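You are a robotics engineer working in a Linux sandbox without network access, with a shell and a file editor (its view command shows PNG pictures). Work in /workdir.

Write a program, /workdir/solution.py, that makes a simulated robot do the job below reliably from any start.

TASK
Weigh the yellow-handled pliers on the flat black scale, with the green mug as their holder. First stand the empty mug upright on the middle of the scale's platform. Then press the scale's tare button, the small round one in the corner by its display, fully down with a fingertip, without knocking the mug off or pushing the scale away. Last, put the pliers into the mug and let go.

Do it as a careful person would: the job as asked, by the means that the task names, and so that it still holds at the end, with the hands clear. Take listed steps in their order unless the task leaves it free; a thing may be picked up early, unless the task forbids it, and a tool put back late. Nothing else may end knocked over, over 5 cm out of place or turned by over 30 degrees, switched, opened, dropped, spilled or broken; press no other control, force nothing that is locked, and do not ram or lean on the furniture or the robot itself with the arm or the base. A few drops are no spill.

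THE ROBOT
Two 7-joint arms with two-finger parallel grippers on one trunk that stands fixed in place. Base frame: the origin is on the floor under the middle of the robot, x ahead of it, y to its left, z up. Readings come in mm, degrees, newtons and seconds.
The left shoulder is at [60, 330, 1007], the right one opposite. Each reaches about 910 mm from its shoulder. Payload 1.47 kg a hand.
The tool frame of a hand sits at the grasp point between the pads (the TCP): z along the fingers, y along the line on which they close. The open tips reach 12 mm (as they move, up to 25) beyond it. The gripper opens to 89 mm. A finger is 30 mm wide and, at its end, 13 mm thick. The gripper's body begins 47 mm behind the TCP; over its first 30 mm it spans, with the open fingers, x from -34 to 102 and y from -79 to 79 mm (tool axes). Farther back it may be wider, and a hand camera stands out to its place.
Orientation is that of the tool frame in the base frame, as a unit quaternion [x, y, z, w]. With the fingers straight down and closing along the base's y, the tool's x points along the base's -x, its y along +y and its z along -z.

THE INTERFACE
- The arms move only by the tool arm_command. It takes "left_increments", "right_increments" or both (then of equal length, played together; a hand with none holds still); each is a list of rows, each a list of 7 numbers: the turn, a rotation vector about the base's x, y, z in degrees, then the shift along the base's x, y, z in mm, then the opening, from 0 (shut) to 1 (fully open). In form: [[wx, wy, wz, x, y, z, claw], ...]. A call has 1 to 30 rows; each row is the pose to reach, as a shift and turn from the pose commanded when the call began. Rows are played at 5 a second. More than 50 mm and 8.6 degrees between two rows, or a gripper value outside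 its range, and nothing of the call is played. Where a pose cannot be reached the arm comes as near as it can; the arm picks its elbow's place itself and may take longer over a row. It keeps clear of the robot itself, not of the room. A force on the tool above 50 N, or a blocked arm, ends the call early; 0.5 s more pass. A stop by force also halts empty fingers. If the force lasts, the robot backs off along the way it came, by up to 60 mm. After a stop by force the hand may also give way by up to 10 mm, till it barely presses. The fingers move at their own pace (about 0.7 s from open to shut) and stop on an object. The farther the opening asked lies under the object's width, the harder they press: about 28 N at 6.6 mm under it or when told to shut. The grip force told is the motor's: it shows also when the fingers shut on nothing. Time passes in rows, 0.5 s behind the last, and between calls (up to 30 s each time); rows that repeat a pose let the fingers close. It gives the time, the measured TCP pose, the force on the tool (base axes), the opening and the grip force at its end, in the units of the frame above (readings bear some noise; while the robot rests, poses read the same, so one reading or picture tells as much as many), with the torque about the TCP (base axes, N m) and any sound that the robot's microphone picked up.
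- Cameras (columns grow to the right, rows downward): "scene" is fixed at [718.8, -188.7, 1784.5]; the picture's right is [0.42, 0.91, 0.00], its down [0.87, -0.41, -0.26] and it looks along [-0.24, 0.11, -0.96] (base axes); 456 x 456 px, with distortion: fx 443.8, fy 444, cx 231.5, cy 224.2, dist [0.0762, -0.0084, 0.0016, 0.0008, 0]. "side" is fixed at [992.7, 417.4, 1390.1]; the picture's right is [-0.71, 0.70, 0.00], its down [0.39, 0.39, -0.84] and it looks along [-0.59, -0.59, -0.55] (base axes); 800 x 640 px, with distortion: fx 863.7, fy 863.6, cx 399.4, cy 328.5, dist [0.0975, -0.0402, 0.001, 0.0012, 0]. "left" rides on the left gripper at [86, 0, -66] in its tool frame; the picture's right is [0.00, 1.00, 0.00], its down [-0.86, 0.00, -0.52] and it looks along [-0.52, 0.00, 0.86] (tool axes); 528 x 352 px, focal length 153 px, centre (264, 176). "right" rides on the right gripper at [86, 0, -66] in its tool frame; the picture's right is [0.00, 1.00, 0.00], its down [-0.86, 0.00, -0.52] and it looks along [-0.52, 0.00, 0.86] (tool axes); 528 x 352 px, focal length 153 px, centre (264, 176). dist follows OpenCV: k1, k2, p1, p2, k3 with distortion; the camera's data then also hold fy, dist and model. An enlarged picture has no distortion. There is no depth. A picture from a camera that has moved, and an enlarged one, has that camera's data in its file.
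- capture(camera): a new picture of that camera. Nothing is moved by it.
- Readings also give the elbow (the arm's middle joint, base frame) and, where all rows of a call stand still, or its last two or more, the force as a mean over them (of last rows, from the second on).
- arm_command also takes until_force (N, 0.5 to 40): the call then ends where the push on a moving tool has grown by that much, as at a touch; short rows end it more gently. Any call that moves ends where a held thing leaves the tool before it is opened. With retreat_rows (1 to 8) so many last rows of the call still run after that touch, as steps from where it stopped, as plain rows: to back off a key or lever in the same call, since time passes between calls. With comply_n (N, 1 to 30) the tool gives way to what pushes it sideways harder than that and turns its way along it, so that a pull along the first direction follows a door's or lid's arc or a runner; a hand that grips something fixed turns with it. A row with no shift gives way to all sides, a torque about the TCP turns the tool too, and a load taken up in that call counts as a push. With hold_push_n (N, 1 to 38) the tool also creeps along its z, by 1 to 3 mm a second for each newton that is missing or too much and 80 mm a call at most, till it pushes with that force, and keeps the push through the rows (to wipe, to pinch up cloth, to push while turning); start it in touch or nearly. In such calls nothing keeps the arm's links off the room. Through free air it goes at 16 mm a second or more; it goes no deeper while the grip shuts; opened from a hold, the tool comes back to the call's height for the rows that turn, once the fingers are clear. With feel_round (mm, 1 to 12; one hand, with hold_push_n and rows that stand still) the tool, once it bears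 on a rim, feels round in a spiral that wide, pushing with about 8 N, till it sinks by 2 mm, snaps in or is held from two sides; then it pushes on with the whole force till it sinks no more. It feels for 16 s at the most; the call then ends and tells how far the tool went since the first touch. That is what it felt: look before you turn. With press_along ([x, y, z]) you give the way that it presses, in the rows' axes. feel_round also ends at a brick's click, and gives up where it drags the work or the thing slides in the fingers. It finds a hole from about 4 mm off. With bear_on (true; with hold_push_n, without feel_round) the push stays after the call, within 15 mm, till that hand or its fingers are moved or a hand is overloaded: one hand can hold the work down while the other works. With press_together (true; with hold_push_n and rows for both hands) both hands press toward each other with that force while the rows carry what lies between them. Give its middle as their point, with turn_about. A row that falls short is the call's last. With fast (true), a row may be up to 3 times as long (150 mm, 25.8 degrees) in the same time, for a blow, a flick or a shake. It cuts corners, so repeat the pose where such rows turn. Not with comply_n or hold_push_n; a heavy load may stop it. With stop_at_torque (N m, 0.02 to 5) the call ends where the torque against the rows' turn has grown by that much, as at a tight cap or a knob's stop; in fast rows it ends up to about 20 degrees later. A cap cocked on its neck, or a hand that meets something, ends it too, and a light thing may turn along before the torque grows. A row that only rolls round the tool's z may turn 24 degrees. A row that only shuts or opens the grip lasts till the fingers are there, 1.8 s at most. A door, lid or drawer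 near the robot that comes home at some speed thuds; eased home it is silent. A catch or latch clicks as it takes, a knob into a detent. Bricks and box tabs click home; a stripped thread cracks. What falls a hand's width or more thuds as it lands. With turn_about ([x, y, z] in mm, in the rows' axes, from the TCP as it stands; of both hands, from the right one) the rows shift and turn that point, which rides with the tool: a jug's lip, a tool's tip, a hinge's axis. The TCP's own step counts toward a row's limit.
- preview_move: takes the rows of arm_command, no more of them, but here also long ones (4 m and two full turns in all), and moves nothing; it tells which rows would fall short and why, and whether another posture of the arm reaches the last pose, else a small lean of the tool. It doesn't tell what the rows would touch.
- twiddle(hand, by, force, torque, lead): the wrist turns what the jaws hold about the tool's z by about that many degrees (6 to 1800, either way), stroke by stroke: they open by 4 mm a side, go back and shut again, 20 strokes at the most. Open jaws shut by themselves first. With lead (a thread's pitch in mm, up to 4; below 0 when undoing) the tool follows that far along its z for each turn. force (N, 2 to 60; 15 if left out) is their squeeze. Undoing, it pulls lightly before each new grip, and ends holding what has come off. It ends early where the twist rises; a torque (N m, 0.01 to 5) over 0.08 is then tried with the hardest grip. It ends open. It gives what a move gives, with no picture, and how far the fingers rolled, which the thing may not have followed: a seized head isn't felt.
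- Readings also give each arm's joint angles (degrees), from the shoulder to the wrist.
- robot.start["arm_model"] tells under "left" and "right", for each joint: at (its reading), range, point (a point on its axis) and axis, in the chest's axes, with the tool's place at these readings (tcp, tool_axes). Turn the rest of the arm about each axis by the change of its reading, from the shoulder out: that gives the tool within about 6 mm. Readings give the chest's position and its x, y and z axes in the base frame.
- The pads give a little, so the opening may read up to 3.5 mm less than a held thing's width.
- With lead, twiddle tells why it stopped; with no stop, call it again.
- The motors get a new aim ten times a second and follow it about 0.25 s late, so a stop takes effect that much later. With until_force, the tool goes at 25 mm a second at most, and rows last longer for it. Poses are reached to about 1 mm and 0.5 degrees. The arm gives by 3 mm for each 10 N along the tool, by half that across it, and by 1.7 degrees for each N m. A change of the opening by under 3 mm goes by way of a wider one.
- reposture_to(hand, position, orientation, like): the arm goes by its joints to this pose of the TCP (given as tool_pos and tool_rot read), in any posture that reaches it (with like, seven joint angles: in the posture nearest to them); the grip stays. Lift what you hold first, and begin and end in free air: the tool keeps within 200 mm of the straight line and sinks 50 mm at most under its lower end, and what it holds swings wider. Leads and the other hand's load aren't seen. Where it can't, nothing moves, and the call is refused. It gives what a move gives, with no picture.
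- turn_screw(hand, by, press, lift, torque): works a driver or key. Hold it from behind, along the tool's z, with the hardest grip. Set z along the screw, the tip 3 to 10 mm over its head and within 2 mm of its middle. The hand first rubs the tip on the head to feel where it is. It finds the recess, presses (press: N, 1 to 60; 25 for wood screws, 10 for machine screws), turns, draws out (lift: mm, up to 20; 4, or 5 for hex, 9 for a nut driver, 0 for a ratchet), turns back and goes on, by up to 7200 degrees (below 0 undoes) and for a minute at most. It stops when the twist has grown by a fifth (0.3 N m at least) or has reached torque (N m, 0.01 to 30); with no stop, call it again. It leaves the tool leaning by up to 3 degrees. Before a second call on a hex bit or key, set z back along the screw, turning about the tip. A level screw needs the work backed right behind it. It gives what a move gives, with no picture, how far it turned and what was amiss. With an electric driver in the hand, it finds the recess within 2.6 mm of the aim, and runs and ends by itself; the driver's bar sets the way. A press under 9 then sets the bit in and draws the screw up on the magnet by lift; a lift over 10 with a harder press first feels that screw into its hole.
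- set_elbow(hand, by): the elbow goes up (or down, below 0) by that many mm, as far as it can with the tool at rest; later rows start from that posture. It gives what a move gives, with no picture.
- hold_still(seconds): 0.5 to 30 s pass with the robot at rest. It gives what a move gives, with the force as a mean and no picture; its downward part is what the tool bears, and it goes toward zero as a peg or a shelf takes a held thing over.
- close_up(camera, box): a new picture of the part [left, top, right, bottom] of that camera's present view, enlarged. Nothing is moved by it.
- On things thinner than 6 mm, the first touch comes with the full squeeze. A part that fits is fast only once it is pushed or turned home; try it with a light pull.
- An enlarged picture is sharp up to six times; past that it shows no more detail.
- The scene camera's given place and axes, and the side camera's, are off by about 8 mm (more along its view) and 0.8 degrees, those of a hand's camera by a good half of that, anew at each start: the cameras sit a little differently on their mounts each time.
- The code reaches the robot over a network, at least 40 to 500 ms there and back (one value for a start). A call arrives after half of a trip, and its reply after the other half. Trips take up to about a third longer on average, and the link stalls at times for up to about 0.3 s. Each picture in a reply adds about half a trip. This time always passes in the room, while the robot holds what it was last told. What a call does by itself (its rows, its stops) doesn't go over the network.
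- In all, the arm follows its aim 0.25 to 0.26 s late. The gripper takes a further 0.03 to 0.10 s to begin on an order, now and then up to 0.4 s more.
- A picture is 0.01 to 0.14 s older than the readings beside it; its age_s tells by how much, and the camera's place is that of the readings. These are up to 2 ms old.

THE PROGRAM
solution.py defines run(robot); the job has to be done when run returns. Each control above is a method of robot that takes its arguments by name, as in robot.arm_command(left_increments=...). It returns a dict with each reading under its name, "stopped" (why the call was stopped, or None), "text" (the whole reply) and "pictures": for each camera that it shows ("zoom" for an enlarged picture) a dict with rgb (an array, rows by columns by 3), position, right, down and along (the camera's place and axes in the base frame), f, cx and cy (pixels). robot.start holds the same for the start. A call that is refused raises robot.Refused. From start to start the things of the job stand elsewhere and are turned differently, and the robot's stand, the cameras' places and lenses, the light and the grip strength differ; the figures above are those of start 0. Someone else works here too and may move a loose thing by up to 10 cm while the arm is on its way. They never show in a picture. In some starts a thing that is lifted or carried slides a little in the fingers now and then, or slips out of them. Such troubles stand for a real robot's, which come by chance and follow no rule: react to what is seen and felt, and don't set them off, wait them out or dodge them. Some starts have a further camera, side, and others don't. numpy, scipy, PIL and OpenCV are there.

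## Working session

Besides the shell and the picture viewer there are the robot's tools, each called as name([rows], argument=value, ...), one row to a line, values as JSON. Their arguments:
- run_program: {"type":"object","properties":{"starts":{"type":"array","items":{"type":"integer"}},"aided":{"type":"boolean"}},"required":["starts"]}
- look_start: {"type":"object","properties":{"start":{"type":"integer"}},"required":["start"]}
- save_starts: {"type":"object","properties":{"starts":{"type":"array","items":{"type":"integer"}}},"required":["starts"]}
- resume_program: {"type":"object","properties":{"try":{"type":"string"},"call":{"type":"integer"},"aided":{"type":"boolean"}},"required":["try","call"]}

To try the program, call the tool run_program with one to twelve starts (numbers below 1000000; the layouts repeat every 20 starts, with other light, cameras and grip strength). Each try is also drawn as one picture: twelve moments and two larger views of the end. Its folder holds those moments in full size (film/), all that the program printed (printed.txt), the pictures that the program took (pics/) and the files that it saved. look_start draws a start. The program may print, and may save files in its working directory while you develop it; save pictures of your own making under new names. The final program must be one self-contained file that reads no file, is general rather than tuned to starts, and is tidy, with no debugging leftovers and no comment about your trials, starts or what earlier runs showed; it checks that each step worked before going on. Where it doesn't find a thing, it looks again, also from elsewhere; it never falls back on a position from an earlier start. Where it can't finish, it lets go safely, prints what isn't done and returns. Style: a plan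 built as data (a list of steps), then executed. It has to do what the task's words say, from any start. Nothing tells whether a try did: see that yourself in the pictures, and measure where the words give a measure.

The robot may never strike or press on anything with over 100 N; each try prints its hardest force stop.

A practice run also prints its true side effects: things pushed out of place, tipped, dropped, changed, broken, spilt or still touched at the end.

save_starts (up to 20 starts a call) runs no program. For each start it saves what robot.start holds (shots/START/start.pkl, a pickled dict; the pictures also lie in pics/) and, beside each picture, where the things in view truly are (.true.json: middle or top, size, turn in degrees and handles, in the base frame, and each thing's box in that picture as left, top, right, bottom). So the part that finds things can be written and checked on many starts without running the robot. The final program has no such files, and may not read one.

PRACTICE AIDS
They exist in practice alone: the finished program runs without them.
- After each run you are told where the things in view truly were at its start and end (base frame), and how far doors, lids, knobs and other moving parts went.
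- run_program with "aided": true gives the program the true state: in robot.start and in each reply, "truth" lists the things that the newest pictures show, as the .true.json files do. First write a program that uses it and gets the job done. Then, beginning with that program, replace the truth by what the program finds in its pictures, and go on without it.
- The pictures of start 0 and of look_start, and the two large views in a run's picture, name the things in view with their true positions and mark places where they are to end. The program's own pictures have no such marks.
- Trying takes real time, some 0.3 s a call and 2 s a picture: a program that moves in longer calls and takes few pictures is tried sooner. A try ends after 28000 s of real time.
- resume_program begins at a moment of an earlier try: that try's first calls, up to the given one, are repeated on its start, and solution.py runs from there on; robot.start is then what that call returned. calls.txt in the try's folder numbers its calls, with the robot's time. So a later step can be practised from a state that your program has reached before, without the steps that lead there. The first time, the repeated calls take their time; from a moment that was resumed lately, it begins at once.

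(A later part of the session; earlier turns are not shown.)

run_program(starts=[212,313,414,515,616,717,818,919,1020,1121,1222,1323])

```text
start 212: the program ran to its end; ended at 214 s after 125 calls; force stops 0; side effects: none; picture: runs/017_start212/film.png
truly, at the start (base frame, mm): mug middle [857.0, 35.0, 847.0], turned 132.0 degrees; kitchen scale pan top [580.0, 118.0, 818.0], turned 0.0 degrees; kitchen scale tare button middle [635.0, 14.0, 819.0], slid to -0.0 (shut 0.0, open 2.0); pliers middle [581.0, -253.0, 808.0], turned 10.0 degrees; duct tape roll middle [532.0, -124.0, 825.0], turned -52.0 degrees; kitchen scale middle [580.0, 100.0, 809.0], turned 0.0 degrees; pliers handle middle [595.0, -275.0, 809.0], turned to 0.0 degrees (shut 0.0, open 28.0); roller wheel middle [558.0, -389.0, 816.0], turned to -0.2 degrees (shut 0.0, open 360.0)
truly, at the end (base frame, mm): mug middle [569.0, 129.0, 865.0], turned 127.0 degrees; kitchen scale pan top [580.0, 118.0, 818.0], turned 0.0 degrees; kitchen scale tare button middle [635.0, 14.0, 819.0], slid to -0.0 (shut 0.0, open 2.0); pliers middle [581.0, 127.0, 899.0], turned 43.0 degrees; roller wheel middle [558.0, -389.0, 816.0], turned to -0.2 degrees (shut 0.0, open 360.0); seam roller middle [519.0, -451.0, 812.0], turned -122.0 degrees; pliers handle middle [601.0, 112.0, 909.0], turned to 0.0 degrees (shut 0.0, open 28.0); tape release button middle [596.0, -532.0, 817.0], slid to -0.0 (shut 0.0, open 3.0); duct tape roll middle [532.0, -124.0, 825.0], turned -52.0 degrees; tape measure middle [573.0, -559.0, 817.0], turned -21.0 degrees; tape strip middle [699.0, -410.0, 800.0], turned -86.0 degrees; measuring tape middle [610.0, -601.0, 817.0], slid to 44.0 (shut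 0.0, open 50.0); kitchen scale middle [580.0, 100.0, 809.0], turned 0.0 degrees; pencil middle [325.0, -605.0, 804.0], turned -98.0 degrees; measuring tape middle [657.0, -619.0, 817.0], slid to 50.0 (shut 0.0, open 50.0)
truly, parts that move: kitchen scale tare button slides from 0 (shut) to 2 (open) mm: -0 at the start, -0 to 2 on the way, -0 at the end; pliers handle turns from 0 (shut) to 28 (open) degrees: 0 at the start, 0 to 0 on the way, 0 at the end; roller wheel turns from 0 (shut) to 360 (open) degrees: -0.2 at the start, -0.2 to -0.2 on the way, -0.2 at the end; tape release button slides from 0 (shut) to 3 (open) mm: -0 at the start, -0 to -0 on the way, -0 at the end; measuring tape slides from 0 (shut) to 50 (open) mm: 44 at the start, 44 to 50 on the way, 50 at the end
Done.

start 313: the program ran to its end; ended at 293 s after 166 calls; force stops 0; side effects: none; picture: runs/017_start313/film.png
truly, at the start (base frame, mm): mug middle [620.0, 600.0, 847.0], turned -76.0 degrees; kitchen scale pan top [362.0, 458.0, 818.0], turned 45.0 degrees; kitchen scale tare button middle [474.0, 424.0, 819.0], slid to -0.0 (shut 0.0, open 2.0); pliers middle [596.0, 158.0, 808.0], turned -151.0 degrees; duct tape roll middle [499.0, 254.0, 825.0], turned -7.0 degrees; kitchen scale middle [375.0, 446.0, 809.0], turned 45.0 degrees; pliers handle middle [576.0, 174.0, 809.0], turned to 0.0 degrees (shut 0.0, open 28.0); roller wheel middle [705.0, 85.0, 816.0], turned to -0.2 degrees (shut 0.0, open 360.0)
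truly, at the end (base frame, mm): mug middle [352.0, 443.0, 865.0], turned -125.0 degrees; kitchen scale pan top [362.0, 458.0, 818.0], turned 45.0 degrees; kitchen scale tare button middle [474.0, 424.0, 819.0], slid to -0.0 (shut 0.0, open 2.0); pliers middle [358.0, 469.0, 899.0], turned 70.0 degrees; pliers handle middle [382.0, 464.0, 909.0], turned to -0.0 degrees (shut 0.0, open 28.0); kitchen scale middle [375.0, 446.0, 809.0], turned 45.0 degrees; oil dish middle [516.0, -367.0, 820.0], turned -45.0 degrees; paint brush middle [665.0, -297.0, 808.0], turned 139.0 degrees; pencil middle [693.0, -233.0, 804.0], turned -53.0 degrees; glue bottle middle [584.0, -491.0, 887.0], turned -35.0 degrees; beeswax block middle [647.0, -399.0, 811.0], turned -33.0 degrees; seam roller middle [722.0, 14.0, 812.0], turned -77.0 degrees; spray bottle trigger middle [647.0, -578.0, 1025.0], turned to -0.0 degrees (shut 0.0, open 20.0)
truly, parts that move: kitchen scale tare button slides from 0 (shut) to 2 (open) mm: -0 at the start, -0 to 2 on the way, -0 at the end; pliers handle turns from 0 (shut) to 28 (open) degrees: 0 at the start, 0 to 25.5 on the way, -0 at the end; roller wheel turns from 0 (shut) to 360 (open) degrees: -0.2 at the start, -0.2 to -0.2 on the way, -0.2 at the end; spray bottle trigger turns from 0 (shut) to 20 (open) degrees: -0 at the start, -0 to -0 on the way, -0 at the end; tape release button slides from 0 (shut) to 3 (open) mm: -0 at the start, -0 to -0 on the way, -0 at the end; measuring tape slides from 0 (shut) to 50 (open) mm: 44 at the start, 44 to 50 on the way, 44 at the end
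put the pliers into the mug: the pliers can't be seen at the expected place
Done.

start 414: the program ran to its end; ended at 210 s after 127 calls; force stops 0; side effects: none; picture: runs/017_start414/film.png
truly, at the start (base frame, mm): mug middle [868.0, -53.0, 847.0], turned -177.0 degrees; kitchen scale pan top [580.0, 68.0, 818.0], turned 0.0 degrees; kitchen scale tare button middle [635.0, -36.0, 819.0], slid to -0.0 (shut 0.0, open 2.0); pliers middle [581.0, -313.0, 808.0], turned -165.0 degrees; kitchen scale middle [580.0, 50.0, 809.0], turned 0.0 degrees; duct tape roll middle [532.0, -174.0, 825.0], turned -52.0 degrees
truly, at the end (base frame, mm): mug middle [562.0, 66.0, 865.0], turned -173.0 degrees; kitchen scale pan top [580.0, 68.0, 818.0], turned 0.0 degrees; kitchen scale tare button middle [635.0, -36.0, 819.0], slid to -0.0 (shut 0.0, open 2.0); pliers middle [581.0, 80.0, 900.0], turned 36.0 degrees; roller wheel middle [558.0, -439.0, 816.0], turned to -0.2 degrees (shut 0.0, open 360.0); seam roller middle [519.0, -501.0, 812.0], turned -122.0 degrees; pliers handle middle [599.0, 61.0, 909.0], turned to 2.4 degrees (shut 0.0, open 28.0); tape release button middle [596.0, -582.0, 817.0], slid to -0.0 (shut 0.0, open 3.0); tape measure middle [573.0, -609.0, 817.0], turned -21.0 degrees; duct tape roll middle [532.0, -174.0, 825.0], turned -52.0 degrees; tape strip middle [699.0, -460.0, 800.0], turned -86.0 degrees; measuring tape middle [610.0, -651.0, 817.0], slid to 44.0 (shut 0.0, open 50.0); kitchen scale middle [580.0, 50.0, 809.0], turned 0.0 degrees; pencil middle [325.0, -655.0, 804.0], turned -98.0 degrees; measuring tape middle [657.0, -669.0, 817.0], slid to 50.0 (shut 0.0, open 50.0)
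truly, parts that move: kitchen scale tare button slides from 0 (shut) to 2 (open) mm: -0 at the start, -0 to 2 on the way, -0 at the end; pliers handle turns from 0 (shut) to 28 (open) degrees: 0 at the start, 0 to 2.4 on the way, 2.4 at the end; roller wheel turns from 0 (shut) to 360 (open) degrees: -0.2 at the start, -0.2 to -0.2 on the way, -0.2 at the end; tape release button slides from 0 (shut) to 3 (open) mm: -0 at the start, -0 to -0 on the way, -0 at the end; measuring tape slides from 0 (shut) to 50 (open) mm: 44 at the start, 44 to 50 on the way, 50 at the end
Done.

start 515: the program ran to its end; ended at 721 s after 370 calls; force stops 0; side effects: none; picture: runs/017_start515/film.png
truly, at the start (base frame, mm): mug middle [780.0, 23.0, 847.0], turned 157.0 degrees; kitchen scale pan top [580.0, 118.0, 818.0], turned 0.0 degrees; kitchen scale tare button middle [635.0, 14.0, 819.0], slid to -0.0 (shut 0.0, open 2.0); pliers middle [534.0, -293.0, 808.0], turned -21.0 degrees; duct tape roll middle [532.0, -124.0, 825.0], turned -52.0 degrees; kitchen scale middle [580.0, 100.0, 809.0], turned 0.0 degrees; pliers handle middle [535.0, -319.0, 809.0], turned to 0.0 degrees (shut 0.0, open 28.0)
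truly, at the end (base frame, mm): mug middle [565.0, 124.0, 865.0], turned 151.0 degrees; kitchen scale pan top [580.0, 118.0, 818.0], turned 0.0 degrees; kitchen scale tare button middle [635.0, 14.0, 819.0], slid to -0.0 (shut 0.0, open 2.0); pliers middle [585.0, 105.0, 899.0], turned -24.0 degrees; roller wheel middle [558.0, -389.0, 816.0], turned to -0.2 degrees (shut 0.0, open 360.0); seam roller middle [519.0, -451.0, 812.0], turned -122.0 degrees; pliers handle middle [599.0, 125.0, 908.0], turned to 0.1 degrees (shut 0.0, open 28.0); tape release button middle [596.0, -532.0, 817.0], slid to -0.0 (shut 0.0, open 3.0); tape measure middle [573.0, -559.0, 817.0], turned -21.0 degrees; duct tape roll middle [532.0, -124.0, 825.0], turned -52.0 degrees; tape strip middle [699.0, -410.0, 800.0], turned -86.0 degrees; kitchen scale middle [580.0, 100.0, 809.0], turned 0.0 degrees; pencil middle [325.0, -605.0, 804.0], turned -98.0 degrees; measuring tape middle [657.0, -619.0, 817.0], slid to 50.0 (shut 0.0, open 50.0)
truly, parts that move: kitchen scale tare button slides from 0 (shut) to 2 (open) mm: -0 at the start, -0 to 2 on the way, -0 at the end; pliers handle turns from 0 (shut) to 28 (open) degrees: 0 at the start, 0 to 6 on the way, 0.1 at the end; roller wheel turns from 0 (shut) to 360 (open) degrees: -0.2 at the start, -0.2 to -0.2 on the way, -0.2 at the end; tape release button slides from 0 (shut) to 3 (open) mm: -0 at the start, -0 to -0 on the way, -0 at the end; measuring tape slides from 0 (shut) to 50 (open) mm: 50 at the start, 44 to 50 on the way, 50 at the end
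stand the mug on the middle of the platform: the mug can't be seen at the expected place
put the pliers into the mug: the pliers don't go into the mug
put the pliers into the mug: the arms have no way to grip the pliers
put the pliers into the mug: the arms have no way to grip the pliers
put the pliers into the mug: the arms have no way to grip the pliers
put the pliers into the mug: the arms have no way to grip the pliers
Done.

start 616: the program ran to its end; ended at 322 s after 165 calls; force stops 0; side effects: none; picture: runs/017_start616/film.png
truly, at the start (base frame, mm): mug middle [841.0, -52.0, 847.0], turned -85.0 degrees; kitchen scale pan top [580.0, 68.0, 818.0], turned 0.0 degrees; kitchen scale tare button middle [635.0, -36.0, 819.0], slid to -0.0 (shut 0.0, open 2.0); pliers middle [615.0, -352.0, 808.0], turned -14.0 degrees; duct tape roll middle [532.0, -174.0, 825.0], turned -52.0 degrees
truly, at the end (base frame, mm): mug middle [571.0, 51.0, 865.0], turned -118.0 degrees; kitchen scale pan top [580.0, 68.0, 818.0], turned 0.0 degrees; kitchen scale tare button middle [635.0, -36.0, 819.0], slid to -0.0 (shut 0.0, open 2.0); pliers middle [582.0, 78.0, 899.0], turned 36.0 degrees; roller wheel middle [558.0, -439.0, 816.0], turned to -0.2 degrees (shut 0.0, open 360.0); seam roller middle [519.0, -501.0, 812.0], turned -122.0 degrees; pliers handle middle [599.0, 61.0, 909.0], turned to 0.5 degrees (shut 0.0, open 28.0); duct tape roll middle [532.0, -174.0, 825.0], turned -52.0 degrees; tape release button middle [596.0, -582.0, 817.0], slid to -0.0 (shut 0.0, open 3.0); tape measure middle [573.0, -609.0, 817.0], turned -21.0 degrees; tape strip middle [699.0, -460.0, 800.0], turned -86.0 degrees; kitchen scale middle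 [580.0, 50.0, 809.0], turned 0.0 degrees; pencil middle [325.0, -655.0, 804.0], turned -98.0 degrees; tape strip middle [705.0, -168.0, 800.0], turned -87.0 degrees; measuring tape middle [657.0, -669.0, 817.0], slid to 50.0 (shut 0.0, open 50.0)
truly, parts that move: kitchen scale tare button slides from 0 (shut) to 2 (open) mm: -0 at the start, -0 to 2 on the way, -0 at the end; pliers handle turns from 0 (shut) to 28 (open) degrees: 0 at the start, 0 to 0.5 on the way, 0.5 at the end; roller wheel turns from 0 (shut) to 360 (open) degrees: -0.2 at the start, -0.2 to -0.2 on the way, -0.2 at the end; tape release button slides from 0 (shut) to 3 (open) mm: -0 at the start, -0 to -0 on the way, -0 at the end; measuring tape slides from 0 (shut) to 50 (open) mm: 50 at the start, 44 to 50 on the way, 50 at the end; measuring tape hook slides from 0 (shut) to 50 (open) mm: 50 at the start, 50 to 50 on the way, 50 at the end
stand the mug on the middle of the platform: the mug slid in the fingers
Done.

start 717: the program ran to its end; ended at 304 s after 172 calls; force stops 0; side effects: none; picture: runs/017_start717/film.png
truly, at the start (base frame, mm): mug middle [845.0, 26.0, 847.0], turned 3.0 degrees; kitchen scale pan top [580.0, 118.0, 818.0], turned 0.0 degrees; kitchen scale tare button middle [635.0, 14.0, 819.0], slid to -0.0 (shut 0.0, open 2.0); pliers middle [563.0, -288.0, 808.0], turned -141.0 degrees; duct tape roll middle [532.0, -124.0, 825.0], turned -52.0 degrees; kitchen scale middle [580.0, 100.0, 809.0], turned 0.0 degrees; pliers handle middle [540.0, -276.0, 809.0], turned to 0.0 degrees (shut 0.0, open 28.0)
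truly, at the end (base frame, mm): mug middle [598.0, 122.0, 865.0], turned 13.0 degrees; kitchen scale pan top [580.0, 118.0, 818.0], turned 0.0 degrees; kitchen scale tare button middle [635.0, 14.0, 819.0], slid to -0.0 (shut 0.0, open 2.0); pliers middle [580.0, 130.0, 899.0], turned 51.0 degrees; roller wheel middle [558.0, -389.0, 816.0], turned to -0.2 degrees (shut 0.0, open 360.0); seam roller middle [519.0, -451.0, 812.0], turned -122.0 degrees; pliers handle middle [601.0, 115.0, 909.0], turned to 1.9 degrees (shut 0.0, open 28.0); tape release button middle [596.0, -532.0, 817.0], slid to -0.0 (shut 0.0, open 3.0); tape measure middle [573.0, -559.0, 817.0], turned -21.0 degrees; duct tape roll middle [532.0, -124.0, 825.0], turned -52.0 degrees; tape strip middle [699.0, -410.0, 800.0], turned -86.0 degrees; measuring tape middle [610.0, -601.0, 817.0], slid to 44.0 (shut 0.0, open 50.0); kitchen scale middle [580.0, 100.0, 809.0], turned 0.0 degrees; pencil middle [325.0, -605.0, 804.0], turned -98.0 degrees; measuring tape middle [657.0, -619.0, 817.0], slid to 50.0 (shut 0.0, open 50.0)
truly, parts that move: kitchen scale tare button slides from 0 (shut) to 2 (open) mm: -0 at the start, -0 to 2 on the way, -0 at the end; pliers handle turns from 0 (shut) to 28 (open) degrees: 0 at the start, 0 to 1.9 on the way, 1.9 at the end; roller wheel turns from 0 (shut) to 360 (open) degrees: -0.2 at the start, -0.2 to -0.2 on the way, -0.2 at the end; tape release button slides from 0 (shut) to 3 (open) mm: -0 at the start, -0 to -0 on the way, -0 at the end; measuring tape slides from 0 (shut) to 50 (open) mm: 44 at the start, 44 to 50 on the way, 50 at the end
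stand the mug on the middle of the platform: the mug can't be seen at the expected place
stand the mug on the middle of the platform: the mug slid in the fingers
Done.

start 818: the program ran to its end; ended at 203 s after 127 calls; force stops 0; side effects: none; picture: runs/017_start818/film.png
truly, at the start (base frame, mm): mug middle [825.0, -9.0, 847.0], turned 118.0 degrees; kitchen scale pan top [580.0, 118.0, 818.0], turned 0.0 degrees; kitchen scale tare button middle [635.0, 14.0, 819.0], slid to -0.0 (shut 0.0, open 2.0); pliers middle [563.0, -237.0, 808.0], turned -175.0 degrees; duct tape roll middle [532.0, -124.0, 825.0], turned -52.0 degrees; kitchen scale middle [580.0, 100.0, 809.0], turned 0.0 degrees; pliers handle middle [550.0, -214.0, 809.0], turned to 0.0 degrees (shut 0.0, open 28.0)
truly, at the end (base frame, mm): mug middle [570.0, 129.0, 865.0], turned 126.0 degrees; kitchen scale pan top [580.0, 118.0, 818.0], turned 0.0 degrees; kitchen scale tare button middle [635.0, 14.0, 819.0], slid to -0.0 (shut 0.0, open 2.0); pliers middle [581.0, 126.0, 899.0], turned 42.0 degrees; roller wheel middle [558.0, -389.0, 816.0], turned to -0.2 degrees (shut 0.0, open 360.0); seam roller middle [519.0, -451.0, 812.0], turned -122.0 degrees; pliers handle middle [601.0, 111.0, 909.0], turned to 0.1 degrees (shut 0.0, open 28.0); tape release button middle [596.0, -532.0, 817.0], slid to -0.0 (shut 0.0, open 3.0); duct tape roll middle [532.0, -126.0, 825.0], turned -52.0 degrees; tape measure middle [573.0, -559.0, 817.0], turned -21.0 degrees; tape strip middle [699.0, -410.0, 800.0], turned -86.0 degrees; kitchen scale middle [580.0, 100.0, 809.0], turned 0.0 degrees; pencil middle [325.0, -605.0, 804.0], turned -98.0 degrees; measuring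 tape middle [657.0, -619.0, 817.0], slid to 50.0 (shut 0.0, open 50.0)
truly, parts that move: kitchen scale tare button slides from 0 (shut) to 2 (open) mm: -0 at the start, -0 to 2 on the way, -0 at the end; pliers handle turns from 0 (shut) to 28 (open) degrees: 0 at the start, 0 to 0.1 on the way, 0.1 at the end; roller wheel turns from 0 (shut) to 360 (open) degrees: -0.2 at the start, -0.2 to -0.2 on the way, -0.2 at the end; tape release button slides from 0 (shut) to 3 (open) mm: -0 at the start, -0 to -0 on the way, -0 at the end; measuring tape slides from 0 (shut) to 50 (open) mm: 50 at the start, 44 to 50 on the way, 50 at the end
Done.

start 919: the program ran to its end; ended at 220 s after 126 calls; force stops 0; side effects: none; picture: runs/017_start919/film.png
truly, at the start (base frame, mm): mug middle [752.0, -19.0, 847.0], turned -163.0 degrees; kitchen scale pan top [580.0, 118.0, 818.0], turned 0.0 degrees; kitchen scale tare button middle [635.0, 14.0, 819.0], slid to -0.0 (shut 0.0, open 2.0); pliers middle [612.0, -249.0, 808.0], turned 169.0 degrees; duct tape roll middle [532.0, -124.0, 825.0], turned -52.0 degrees; kitchen scale middle [580.0, 100.0, 809.0], turned 0.0 degrees; pliers handle middle [607.0, -223.0, 809.0], turned to 0.0 degrees (shut 0.0, open 28.0); roller wheel middle [558.0, -389.0, 816.0], turned to -0.2 degrees (shut 0.0, open 360.0)
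truly, at the end (base frame, mm): mug middle [564.0, 107.0, 865.0], turned -147.0 degrees; kitchen scale pan top [580.0, 118.0, 818.0], turned 0.0 degrees; kitchen scale tare button middle [635.0, 14.0, 819.0], slid to -0.0 (shut 0.0, open 2.0); pliers middle [580.0, 130.0, 899.0], turned 43.0 degrees; roller wheel middle [558.0, -389.0, 816.0], turned to -0.2 degrees (shut 0.0, open 360.0); seam roller middle [519.0, -451.0, 812.0], turned -122.0 degrees; pliers handle middle [599.0, 115.0, 909.0], turned to -0.0 degrees (shut 0.0, open 28.0); tape release button middle [596.0, -532.0, 817.0], slid to -0.0 (shut 0.0, open 3.0); tape measure middle [573.0, -559.0, 817.0], turned -21.0 degrees; tape strip middle [699.0, -410.0, 800.0], turned -86.0 degrees; measuring tape middle [610.0, -601.0, 817.0], slid to 44.0 (shut 0.0, open 50.0); kitchen scale middle [580.0, 100.0, 809.0], turned 0.0 degrees; duct tape roll middle [532.0, -124.0, 825.0], turned -52.0 degrees; pencil middle [325.0, -605.0, 804.0], turned -98.0 degrees; measuring tape middle [657.0, -619.0, 817.0], slid to 50.0 (shut 0.0, open 50.0); paint brush middle [260.0, -630.0, 808.0], turned 94.0 degrees
truly, parts that move: kitchen scale tare button slides from 0 (shut) to 2 (open) mm: -0 at the start, -0 to 2 on the way, -0 at the end; pliers handle turns from 0 (shut) to 28 (open) degrees: 0 at the start, 0 to 0 on the way, -0 at the end; roller wheel turns from 0 (shut) to 360 (open) degrees: -0.2 at the start, -0.2 to -0.2 on the way, -0.2 at the end; tape release button slides from 0 (shut) to 3 (open) mm: -0 at the start, -0 to -0 on the way, -0 at the end; measuring tape slides from 0 (shut) to 50 (open) mm: 44 at the start, 44 to 50 on the way, 50 at the end
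Done.

start 1020: the program ran to its end; ended at 225 s after 140 calls; force stops 0; side effects: none; picture: runs/017_start1020/film.png
truly, at the start (base frame, mm): mug middle [767.0, 13.0, 847.0], turned -127.0 degrees; kitchen scale pan top [580.0, 68.0, 818.0], turned 0.0 degrees; kitchen scale tare button middle [635.0, -36.0, 819.0], slid to -0.0 (shut 0.0, open 2.0); pliers middle [553.0, -356.0, 808.0], turned 172.0 degrees; kitchen scale middle [580.0, 50.0, 809.0], turned 0.0 degrees; duct tape roll middle [532.0, -174.0, 825.0], turned -52.0 degrees; pliers handle middle [546.0, -331.0, 809.0], turned to 0.0 degrees (shut 0.0, open 28.0)
truly, at the end (base frame, mm): mug middle [564.0, 62.0, 865.0], turned -172.0 degrees; kitchen scale pan top [580.0, 68.0, 818.0], turned 0.0 degrees; kitchen scale tare button middle [635.0, -36.0, 819.0], slid to -0.0 (shut 0.0, open 2.0); pliers middle [583.0, 77.0, 899.0], turned 40.0 degrees; roller wheel middle [558.0, -439.0, 816.0], turned to -0.2 degrees (shut 0.0, open 360.0); seam roller middle [519.0, -501.0, 812.0], turned -122.0 degrees; pliers handle middle [602.0, 62.0, 908.0], turned to 0.1 degrees (shut 0.0, open 28.0); tape release button middle [596.0, -582.0, 817.0], slid to -0.0 (shut 0.0, open 3.0); tape measure middle [573.0, -609.0, 817.0], turned -21.0 degrees; duct tape roll middle [532.0, -174.0, 825.0], turned -52.0 degrees; tape strip middle [699.0, -460.0, 800.0], turned -86.0 degrees; measuring tape middle [610.0, -651.0, 817.0], slid to 44.0 (shut 0.0, open 50.0); kitchen scale middle [580.0, 50.0, 809.0], turned 0.0 degrees; pencil middle [325.0, -655.0, 804.0], turned -98.0 degrees; measuring tape middle [657.0, -669.0, 817.0], slid to 50.0 (shut 0.0, open 50.0)
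truly, parts that move: kitchen scale tare button slides from 0 (shut) to 2 (open) mm: -0 at the start, -0 to 2 on the way, -0 at the end; pliers handle turns from 0 (shut) to 28 (open) degrees: 0 at the start, 0 to 0.1 on the way, 0.1 at the end; roller wheel turns from 0 (shut) to 360 (open) degrees: -0.2 at the start, -0.2 to -0.2 on the way, -0.2 at the end; tape release button slides from 0 (shut) to 3 (open) mm: -0 at the start, -0 to -0 on the way, -0 at the end; measuring tape slides from 0 (shut) to 50 (open) mm: 44 at the start, 44 to 50 on the way, 50 at the end
stand the mug on the middle of the platform: the mug can't be seen at the expected place
Done.

start 1121: the program ran to its end; ended at 200 s after 128 calls; force stops 0; side effects: none; picture: runs/017_start1121/film.png
truly, at the start (base frame, mm): mug middle [769.0, 66.0, 847.0], turned 42.0 degrees; kitchen scale pan top [580.0, 118.0, 818.0], turned 0.0 degrees; kitchen scale tare button middle [635.0, 14.0, 819.0], slid to -0.0 (shut 0.0, open 2.0); pliers middle [598.0, -275.0, 808.0], turned 29.0 degrees; duct tape roll middle [532.0, -124.0, 825.0], turned -52.0 degrees; kitchen scale middle [580.0, 100.0, 809.0], turned 0.0 degrees
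truly, at the end (base frame, mm): mug middle [589.0, 132.0, 865.0], turned 53.0 degrees; kitchen scale pan top [580.0, 118.0, 818.0], turned 0.0 degrees; kitchen scale tare button middle [635.0, 14.0, 819.0], slid to -0.0 (shut 0.0, open 2.0); pliers middle [579.0, 130.0, 899.0], turned 42.0 degrees; roller wheel middle [558.0, -389.0, 816.0], turned to -0.2 degrees (shut 0.0, open 360.0); seam roller middle [519.0, -451.0, 812.0], turned -122.0 degrees; pliers handle middle [598.0, 114.0, 909.0], turned to 0.4 degrees (shut 0.0, open 28.0); duct tape roll middle [532.0, -124.0, 825.0], turned -52.0 degrees; tape release button middle [596.0, -532.0, 817.0], slid to -0.0 (shut 0.0, open 3.0); tape measure middle [573.0, -559.0, 817.0], turned -21.0 degrees; tape strip middle [699.0, -410.0, 800.0], turned -86.0 degrees; kitchen scale middle [580.0, 100.0, 809.0], turned 0.0 degrees; pencil middle [325.0, -605.0, 804.0], turned -98.0 degrees; measuring tape middle [657.0, -619.0, 817.0], slid to 50.0 (shut 0.0, open 50.0); tape strip middle [705.0, -118.0, 800.0], turned -87.0 degrees
truly, parts that move: kitchen scale tare button slides from 0 (shut) to 2 (open) mm: -0 at the start, -0 to 2 on the way, -0 at the end; pliers handle turns from 0 (shut) to 28 (open) degrees: 0 at the start, 0 to 0.4 on the way, 0.4 at the end; roller wheel turns from 0 (shut) to 360 (open) degrees: -0.2 at the start, -0.2 to -0.2 on the way, -0.2 at the end; tape release button slides from 0 (shut) to 3 (open) mm: -0 at the start, -0 to -0 on the way, -0 at the end; measuring tape slides from 0 (shut) to 50 (open) mm: 50 at the start, 44 to 50 on the way, 50 at the end
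Done.

start 1222: the program ran to its end; ended at 247 s after 125 calls; force stops 0; side effects: none; picture: runs/017_start1222/film.png
truly, at the start (base frame, mm): mug middle [853.0, 26.0, 847.0], turned 88.0 degrees; kitchen scale pan top [580.0, 118.0, 818.0], turned 0.0 degrees; kitchen scale tare button middle [635.0, 14.0, 819.0], slid to -0.0 (shut 0.0, open 2.0); pliers middle [594.0, -247.0, 808.0], turned 8.0 degrees; duct tape roll middle [532.0, -124.0, 825.0], turned -52.0 degrees; kitchen scale middle [580.0, 100.0, 809.0], turned 0.0 degrees; pliers handle middle [607.0, -270.0, 809.0], turned to 0.0 degrees (shut 0.0, open 28.0); roller wheel middle [558.0, -389.0, 816.0], turned to -0.2 degrees (shut 0.0, open 360.0)
truly, at the end (base frame, mm): mug middle [583.0, 135.0, 865.0], turned 81.0 degrees; kitchen scale pan top [580.0, 118.0, 818.0], turned 0.0 degrees; kitchen scale tare button middle [635.0, 14.0, 819.0], slid to -0.0 (shut 0.0, open 2.0); pliers middle [581.0, 129.0, 899.0], turned 42.0 degrees; roller wheel middle [558.0, -389.0, 816.0], turned to -0.2 degrees (shut 0.0, open 360.0); seam roller middle [519.0, -451.0, 812.0], turned -122.0 degrees; pliers handle middle [600.0, 114.0, 909.0], turned to -0.0 degrees (shut 0.0, open 28.0); tape release button middle [596.0, -532.0, 817.0], slid to -0.0 (shut 0.0, open 3.0); tape measure middle [573.0, -559.0, 817.0], turned -21.0 degrees; duct tape roll middle [532.0, -124.0, 825.0], turned -52.0 degrees; tape strip middle [699.0, -410.0, 800.0], turned -86.0 degrees; kitchen scale middle [580.0, 100.0, 809.0], turned 0.0 degrees; pencil middle [325.0, -605.0, 804.0], turned -98.0 degrees; measuring tape middle [657.0, -619.0, 817.0], slid to 50.0 (shut 0.0, open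 50.0)
truly, parts that move: kitchen scale tare button slides from 0 (shut) to 2 (open) mm: -0 at the start, -0 to 2 on the way, -0 at the end; pliers handle turns from 0 (shut) to 28 (open) degrees: 0 at the start, 0 to 0 on the way, -0 at the end; roller wheel turns from 0 (shut) to 360 (open) degrees: -0.2 at the start, -0.2 to -0.2 on the way, -0.2 at the end; tape release button slides from 0 (shut) to 3 (open) mm: -0 at the start, -0 to -0 on the way, -0 at the end; measuring tape slides from 0 (shut) to 50 (open) mm: 50 at the start, 44 to 50 on the way, 50 at the end
Done.

start 1323: the program ran to its end; ended at 220 s after 133 calls; force stops 0; side effects: none; picture: runs/017_start1323/film.png
truly, at the start (base frame, mm): mug middle [752.0, 16.0, 847.0], turned 1.0 degrees; kitchen scale pan top [580.0, 118.0, 818.0], turned 0.0 degrees; kitchen scale tare button middle [635.0, 14.0, 819.0], slid to -0.0 (shut 0.0, open 2.0); pliers middle [557.0, -267.0, 808.0], turned 146.0 degrees; duct tape roll middle [532.0, -124.0, 825.0], turned -52.0 degrees; kitchen scale middle [580.0, 100.0, 809.0], turned 0.0 degrees; pliers handle middle [562.0, -242.0, 809.0], turned to 0.0 degrees (shut 0.0, open 28.0); roller wheel middle [558.0, -389.0, 816.0], turned to -0.2 degrees (shut 0.0, open 360.0)
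truly, at the end (base frame, mm): mug middle [599.0, 118.0, 865.0], turned 3.0 degrees; kitchen scale pan top [580.0, 118.0, 818.0], turned 0.0 degrees; kitchen scale tare button middle [635.0, 14.0, 819.0], slid to -0.0 (shut 0.0, open 2.0); pliers middle [581.0, 129.0, 899.0], turned 42.0 degrees; roller wheel middle [558.0, -389.0, 816.0], turned to -0.2 degrees (shut 0.0, open 360.0); seam roller middle [519.0, -451.0, 812.0], turned -122.0 degrees; pliers handle middle [601.0, 115.0, 909.0], turned to -0.0 degrees (shut 0.0, open 28.0); tape release button middle [596.0, -532.0, 817.0], slid to -0.0 (shut 0.0, open 3.0); tape measure middle [573.0, -559.0, 817.0], turned -21.0 degrees; duct tape roll middle [532.0, -124.0, 825.0], turned -52.0 degrees; tape strip middle [699.0, -410.0, 800.0], turned -86.0 degrees; measuring tape middle [610.0, -601.0, 817.0], slid to 44.0 (shut 0.0, open 50.0); kitchen scale middle [580.0, 100.0, 809.0], turned 0.0 degrees; pencil middle [325.0, -605.0, 804.0], turned -98.0 degrees; measuring tape middle [657.0, -619.0, 817.0], slid to 50.0 (shut 0.0, open 50.0); eraser middle [375.0, -680.0, 806.0], turned -65.0 degrees
truly, parts that move: kitchen scale tare button slides from 0 (shut) to 2 (open) mm: -0 at the start, -0 to 2 on the way, -0 at the end; pliers handle turns from 0 (shut) to 28 (open) degrees: 0 at the start, 0 to 0 on the way, -0 at the end; roller wheel turns from 0 (shut) to 360 (open) degrees: -0.2 at the start, -0.2 to -0.2 on the way, -0.2 at the end; tape release button slides from 0 (shut) to 3 (open) mm: -0 at the start, -0 to -0 on the way, -0 at the end; measuring tape slides from 0 (shut) to 50 (open) mm: 44 at the start, 44 to 50 on the way, 50 at the end
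Done.
```

```bash
cd /workdir; md5sum solution.py; ls runs | tail -20; ls runs/017_start515; cat runs/017_start515/printed.txt; wc -l runs/017_start515/calls.txt
```

```text
62de1492d1d398673fac26bfb9b9dc77  solution.py
015_start58
015_start59
015_start60
016_start62
016_start66
016_start67
016_start69
016_start74
017_start1020
017_start1121
017_start1222
017_start1323
017_start212
017_start313
017_start414
017_start515
017_start616
017_start717
017_start818
017_start919
calls.txt
film
film.png
pics
printed.txt
solution.py
stand the mug on the middle of the platform: the mug can't be seen at the expected place
put the pliers into the mug: the pliers don't go into the mug
put the pliers into the mug: the arms have no way to grip the pliers
put the pliers into the mug: the arms have no way to grip the pliers
put the pliers into the mug: the arms have no way to grip the pliers
put the pliers into the mug: the arms have no way to grip the pliers
Done.
370 runs/017_start515/calls.txt
```

View /workdir/runs/017_start515/film.png

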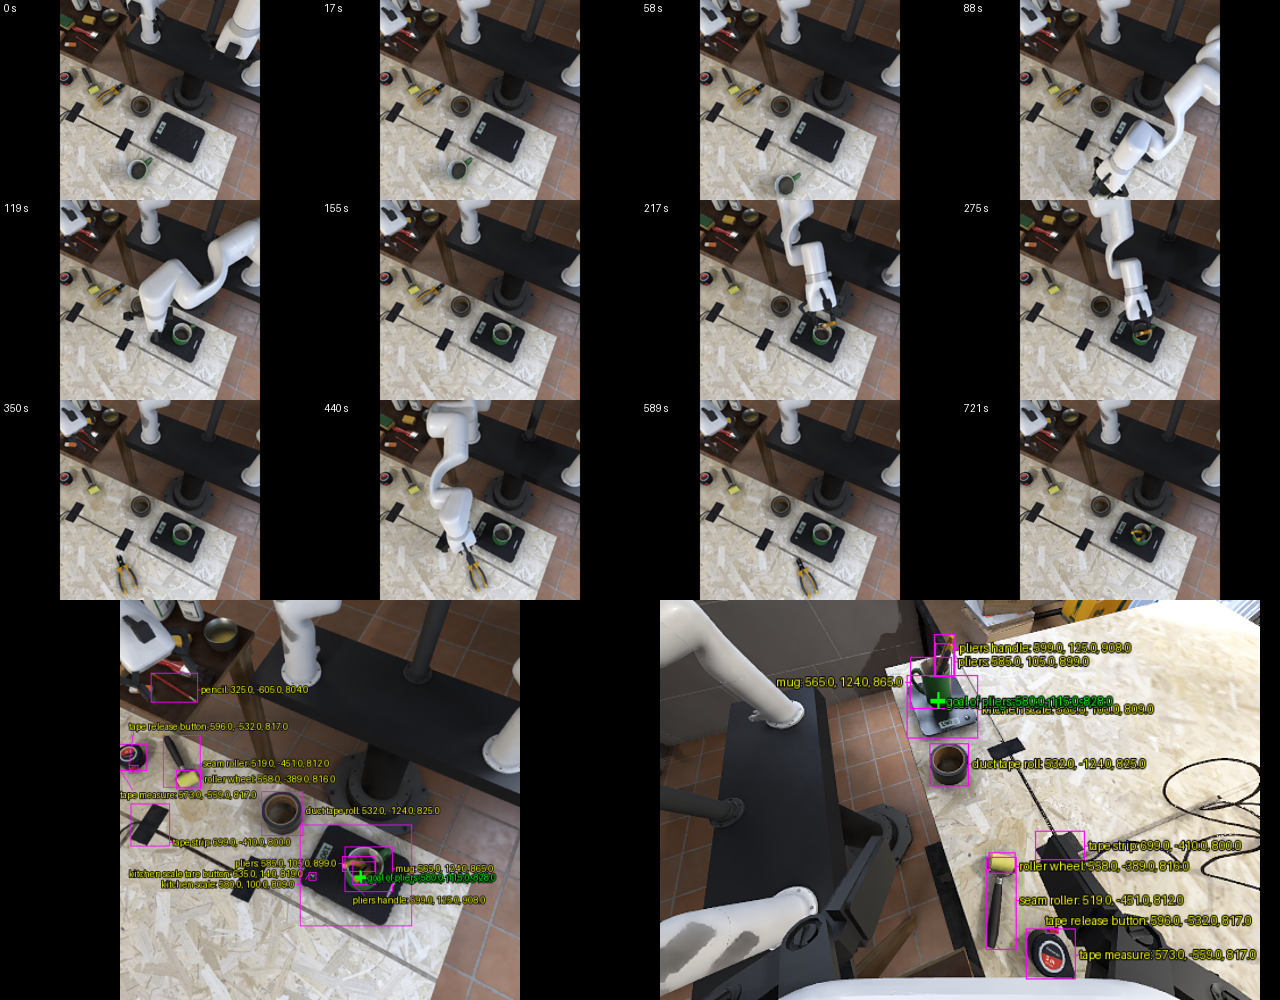

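```bash
cd /workdir; cut -c1-170 runs/017_start515/calls.txt | sed -n 60,260p
```

```text
60 87.5 s arm_command
61 89.1 s hold_still
62 90.7 s hold_still
63 90.9 s close_up
64 91.0 s close_up
65 92.1 s arm_command
66 95.5 s arm_command
67 97.2 s hold_still
68 97.3 s close_up
69 97.4 s close_up
70 97.6 s close_up
71 97.8 s close_up
72 97.9 s close_up
73 100.6 s arm_command
74 102.7 s arm_command
75 103.9 s arm_command
76 105.7 s arm_command
77 107.1 s arm_command
78 109.7 s reposture_to
79 109.8 s close_up
80 109.9 s close_up
81 110.1 s close_up
82 118.7 s reposture_to
83 120.3 s arm_command
84 121.8 s arm_command
85 122.8 s arm_command
86 122.9 s close_up
87 126.5 s arm_command
88 127.5 s arm_command
89 127.6 s close_up
90 130.4 s arm_command
91 133.3 s arm_command
92 135.9 s arm_command
93 137.5 s hold_still
94 139.1 s arm_command
95 140.1 s arm_command
96 141.7 s arm_command
97 141.8 s close_up
98 143.9 s arm_command
99 144.9 s arm_command
100 147.3 s reposture_to
101 147.4 s close_up
102 147.6 s close_up
103 147.8 s close_up
104 154.9 s close_up
105 155.6 s close_up
106 156.2 s close_up
107 156.8 s close_up
108 157.0 s close_up
109 157.2 s close_up
110 173.0 s arm_command
111 176.0 s reposture_to
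112 177.6 s arm_command
113 178.6 s arm_command
114 178.7 s close_up
115 181.9 s arm_command
116 182.9 s arm_command
117 183.0 s close_up
118 185.9 s arm_command
119 186.0 s close_up
120 188.4 s arm_command
121 189.5 s arm_command
122 189.6 s close_up
123 191.6 s arm_command
124 194.4 s arm_command
125 195.4 s arm_command
126 197.0 s hold_still
127 200.8 s arm_command
128 201.8 s arm_command
129 205.4 s arm_command
130 207.0 s hold_still
131 207.1 s close_up
132 207.3 s close_up
133 208.4 s arm_command
134 212.3 s arm_command
135 213.9 s hold_still
136 214.0 s close_up
137 214.2 s close_up
138 214.4 s close_up
139 214.5 s close_up
140 217.0 s arm_command
141 222.5 s arm_command
142 224.9 s arm_command
143 226.5 s hold_still
144 226.6 s close_up
145 226.7 s close_up
146 226.9 s close_up
147 227.1 s close_up
148 229.5 s arm_command
149 234.7 s arm_command
150 236.3 s arm_command
151 237.9 s hold_still
152 238.0 s close_up
153 238.2 s close_up
154 238.4 s close_up
155 238.5 s close_up
156 240.9 s arm_command
157 246.2 s arm_command
158 247.8 s arm_command
159 248.8 s arm_command
160 249.8 s arm_command
161 254.3 s arm_command
162 258.9 s arm_command
163 259.9 s arm_command
164 264.5 s arm_command
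165 269.1 s arm_command
166 270.1 s arm_command
167 274.8 s arm_command
168 279.6 s arm_command
169 280.6 s arm_command
170 290.6 s arm_command
171 291.7 s arm_command
172 296.9 s arm_command
173 299.1 s arm_command
174 311.4 s arm_command
175 312.4 s arm_command
176 316.2 s arm_command
177 317.6 s arm_command
178 319.4 s arm_command
179 321.2 s arm_command
180 324.3 s reposture_to
181 324.4 s close_up
182 324.6 s close_up
183 324.7 s close_up
184 330.9 s close_up
185 331.0 s close_up
186 331.2 s close_up
187 331.4 s close_up
188 332.0 s close_up
189 332.6 s close_up
190 333.2 s close_up
191 333.4 s close_up
192 333.6 s close_up
193 347.8 s close_up
194 349.9 s arm_command
195 352.9 s reposture_to
196 354.5 s arm_command
197 354.6 s close_up
198 358.1 s arm_command
199 358.2 s close_up
200 361.0 s arm_command
201 361.1 s close_up
202 363.6 s arm_command
203 363.7 s close_up
204 366.0 s arm_command
205 370.0 s arm_command
206 372.0 s arm_command
207 373.8 s arm_command
208 375.6 s arm_command
209 377.0 s arm_command
210 379.2 s reposture_to
211 379.3 s close_up
212 379.5 s close_up
213 379.6 s close_up
214 395.2 s close_up
215 395.4 s close_up
216 395.6 s close_up
217 402.2 s close_up
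218 402.4 s close_up
219 402.5 s close_up
220 402.7 s close_up
221 402.9 s close_up
222 403.0 s close_up
223 417.3 s close_up
224 419.1 s arm_command
225 421.4 s reposture_to
226 423.0 s arm_command
227 423.1 s close_up
228 426.4 s arm_command
229 426.4 s close_up
230 429.4 s arm_command
231 429.4 s close_up
232 432.0 s arm_command
233 432.1 s close_up
234 434.1 s arm_command
235 436.9 s arm_command
236 438.1 s arm_command
237 439.9 s arm_command
238 441.8 s arm_command
239 443.2 s arm_command
240 445.4 s reposture_to
241 445.5 s close_up
242 445.7 s close_up
243 445.8 s close_up
244 459.1 s close_up
245 459.2 s close_up
246 459.4 s close_up
247 465.1 s close_up
248 465.3 s close_up
249 465.4 s close_up
250 465.6 s close_up
251 465.8 s close_up
252 465.9 s close_up
253 480.1 s close_up
254 481.9 s arm_command
255 484.9 s reposture_to
256 487.3 s arm_command
257 487.4 s close_up
258 490.6 s arm_command
259 490.7 s close_up
260 493.5 s arm_command
```

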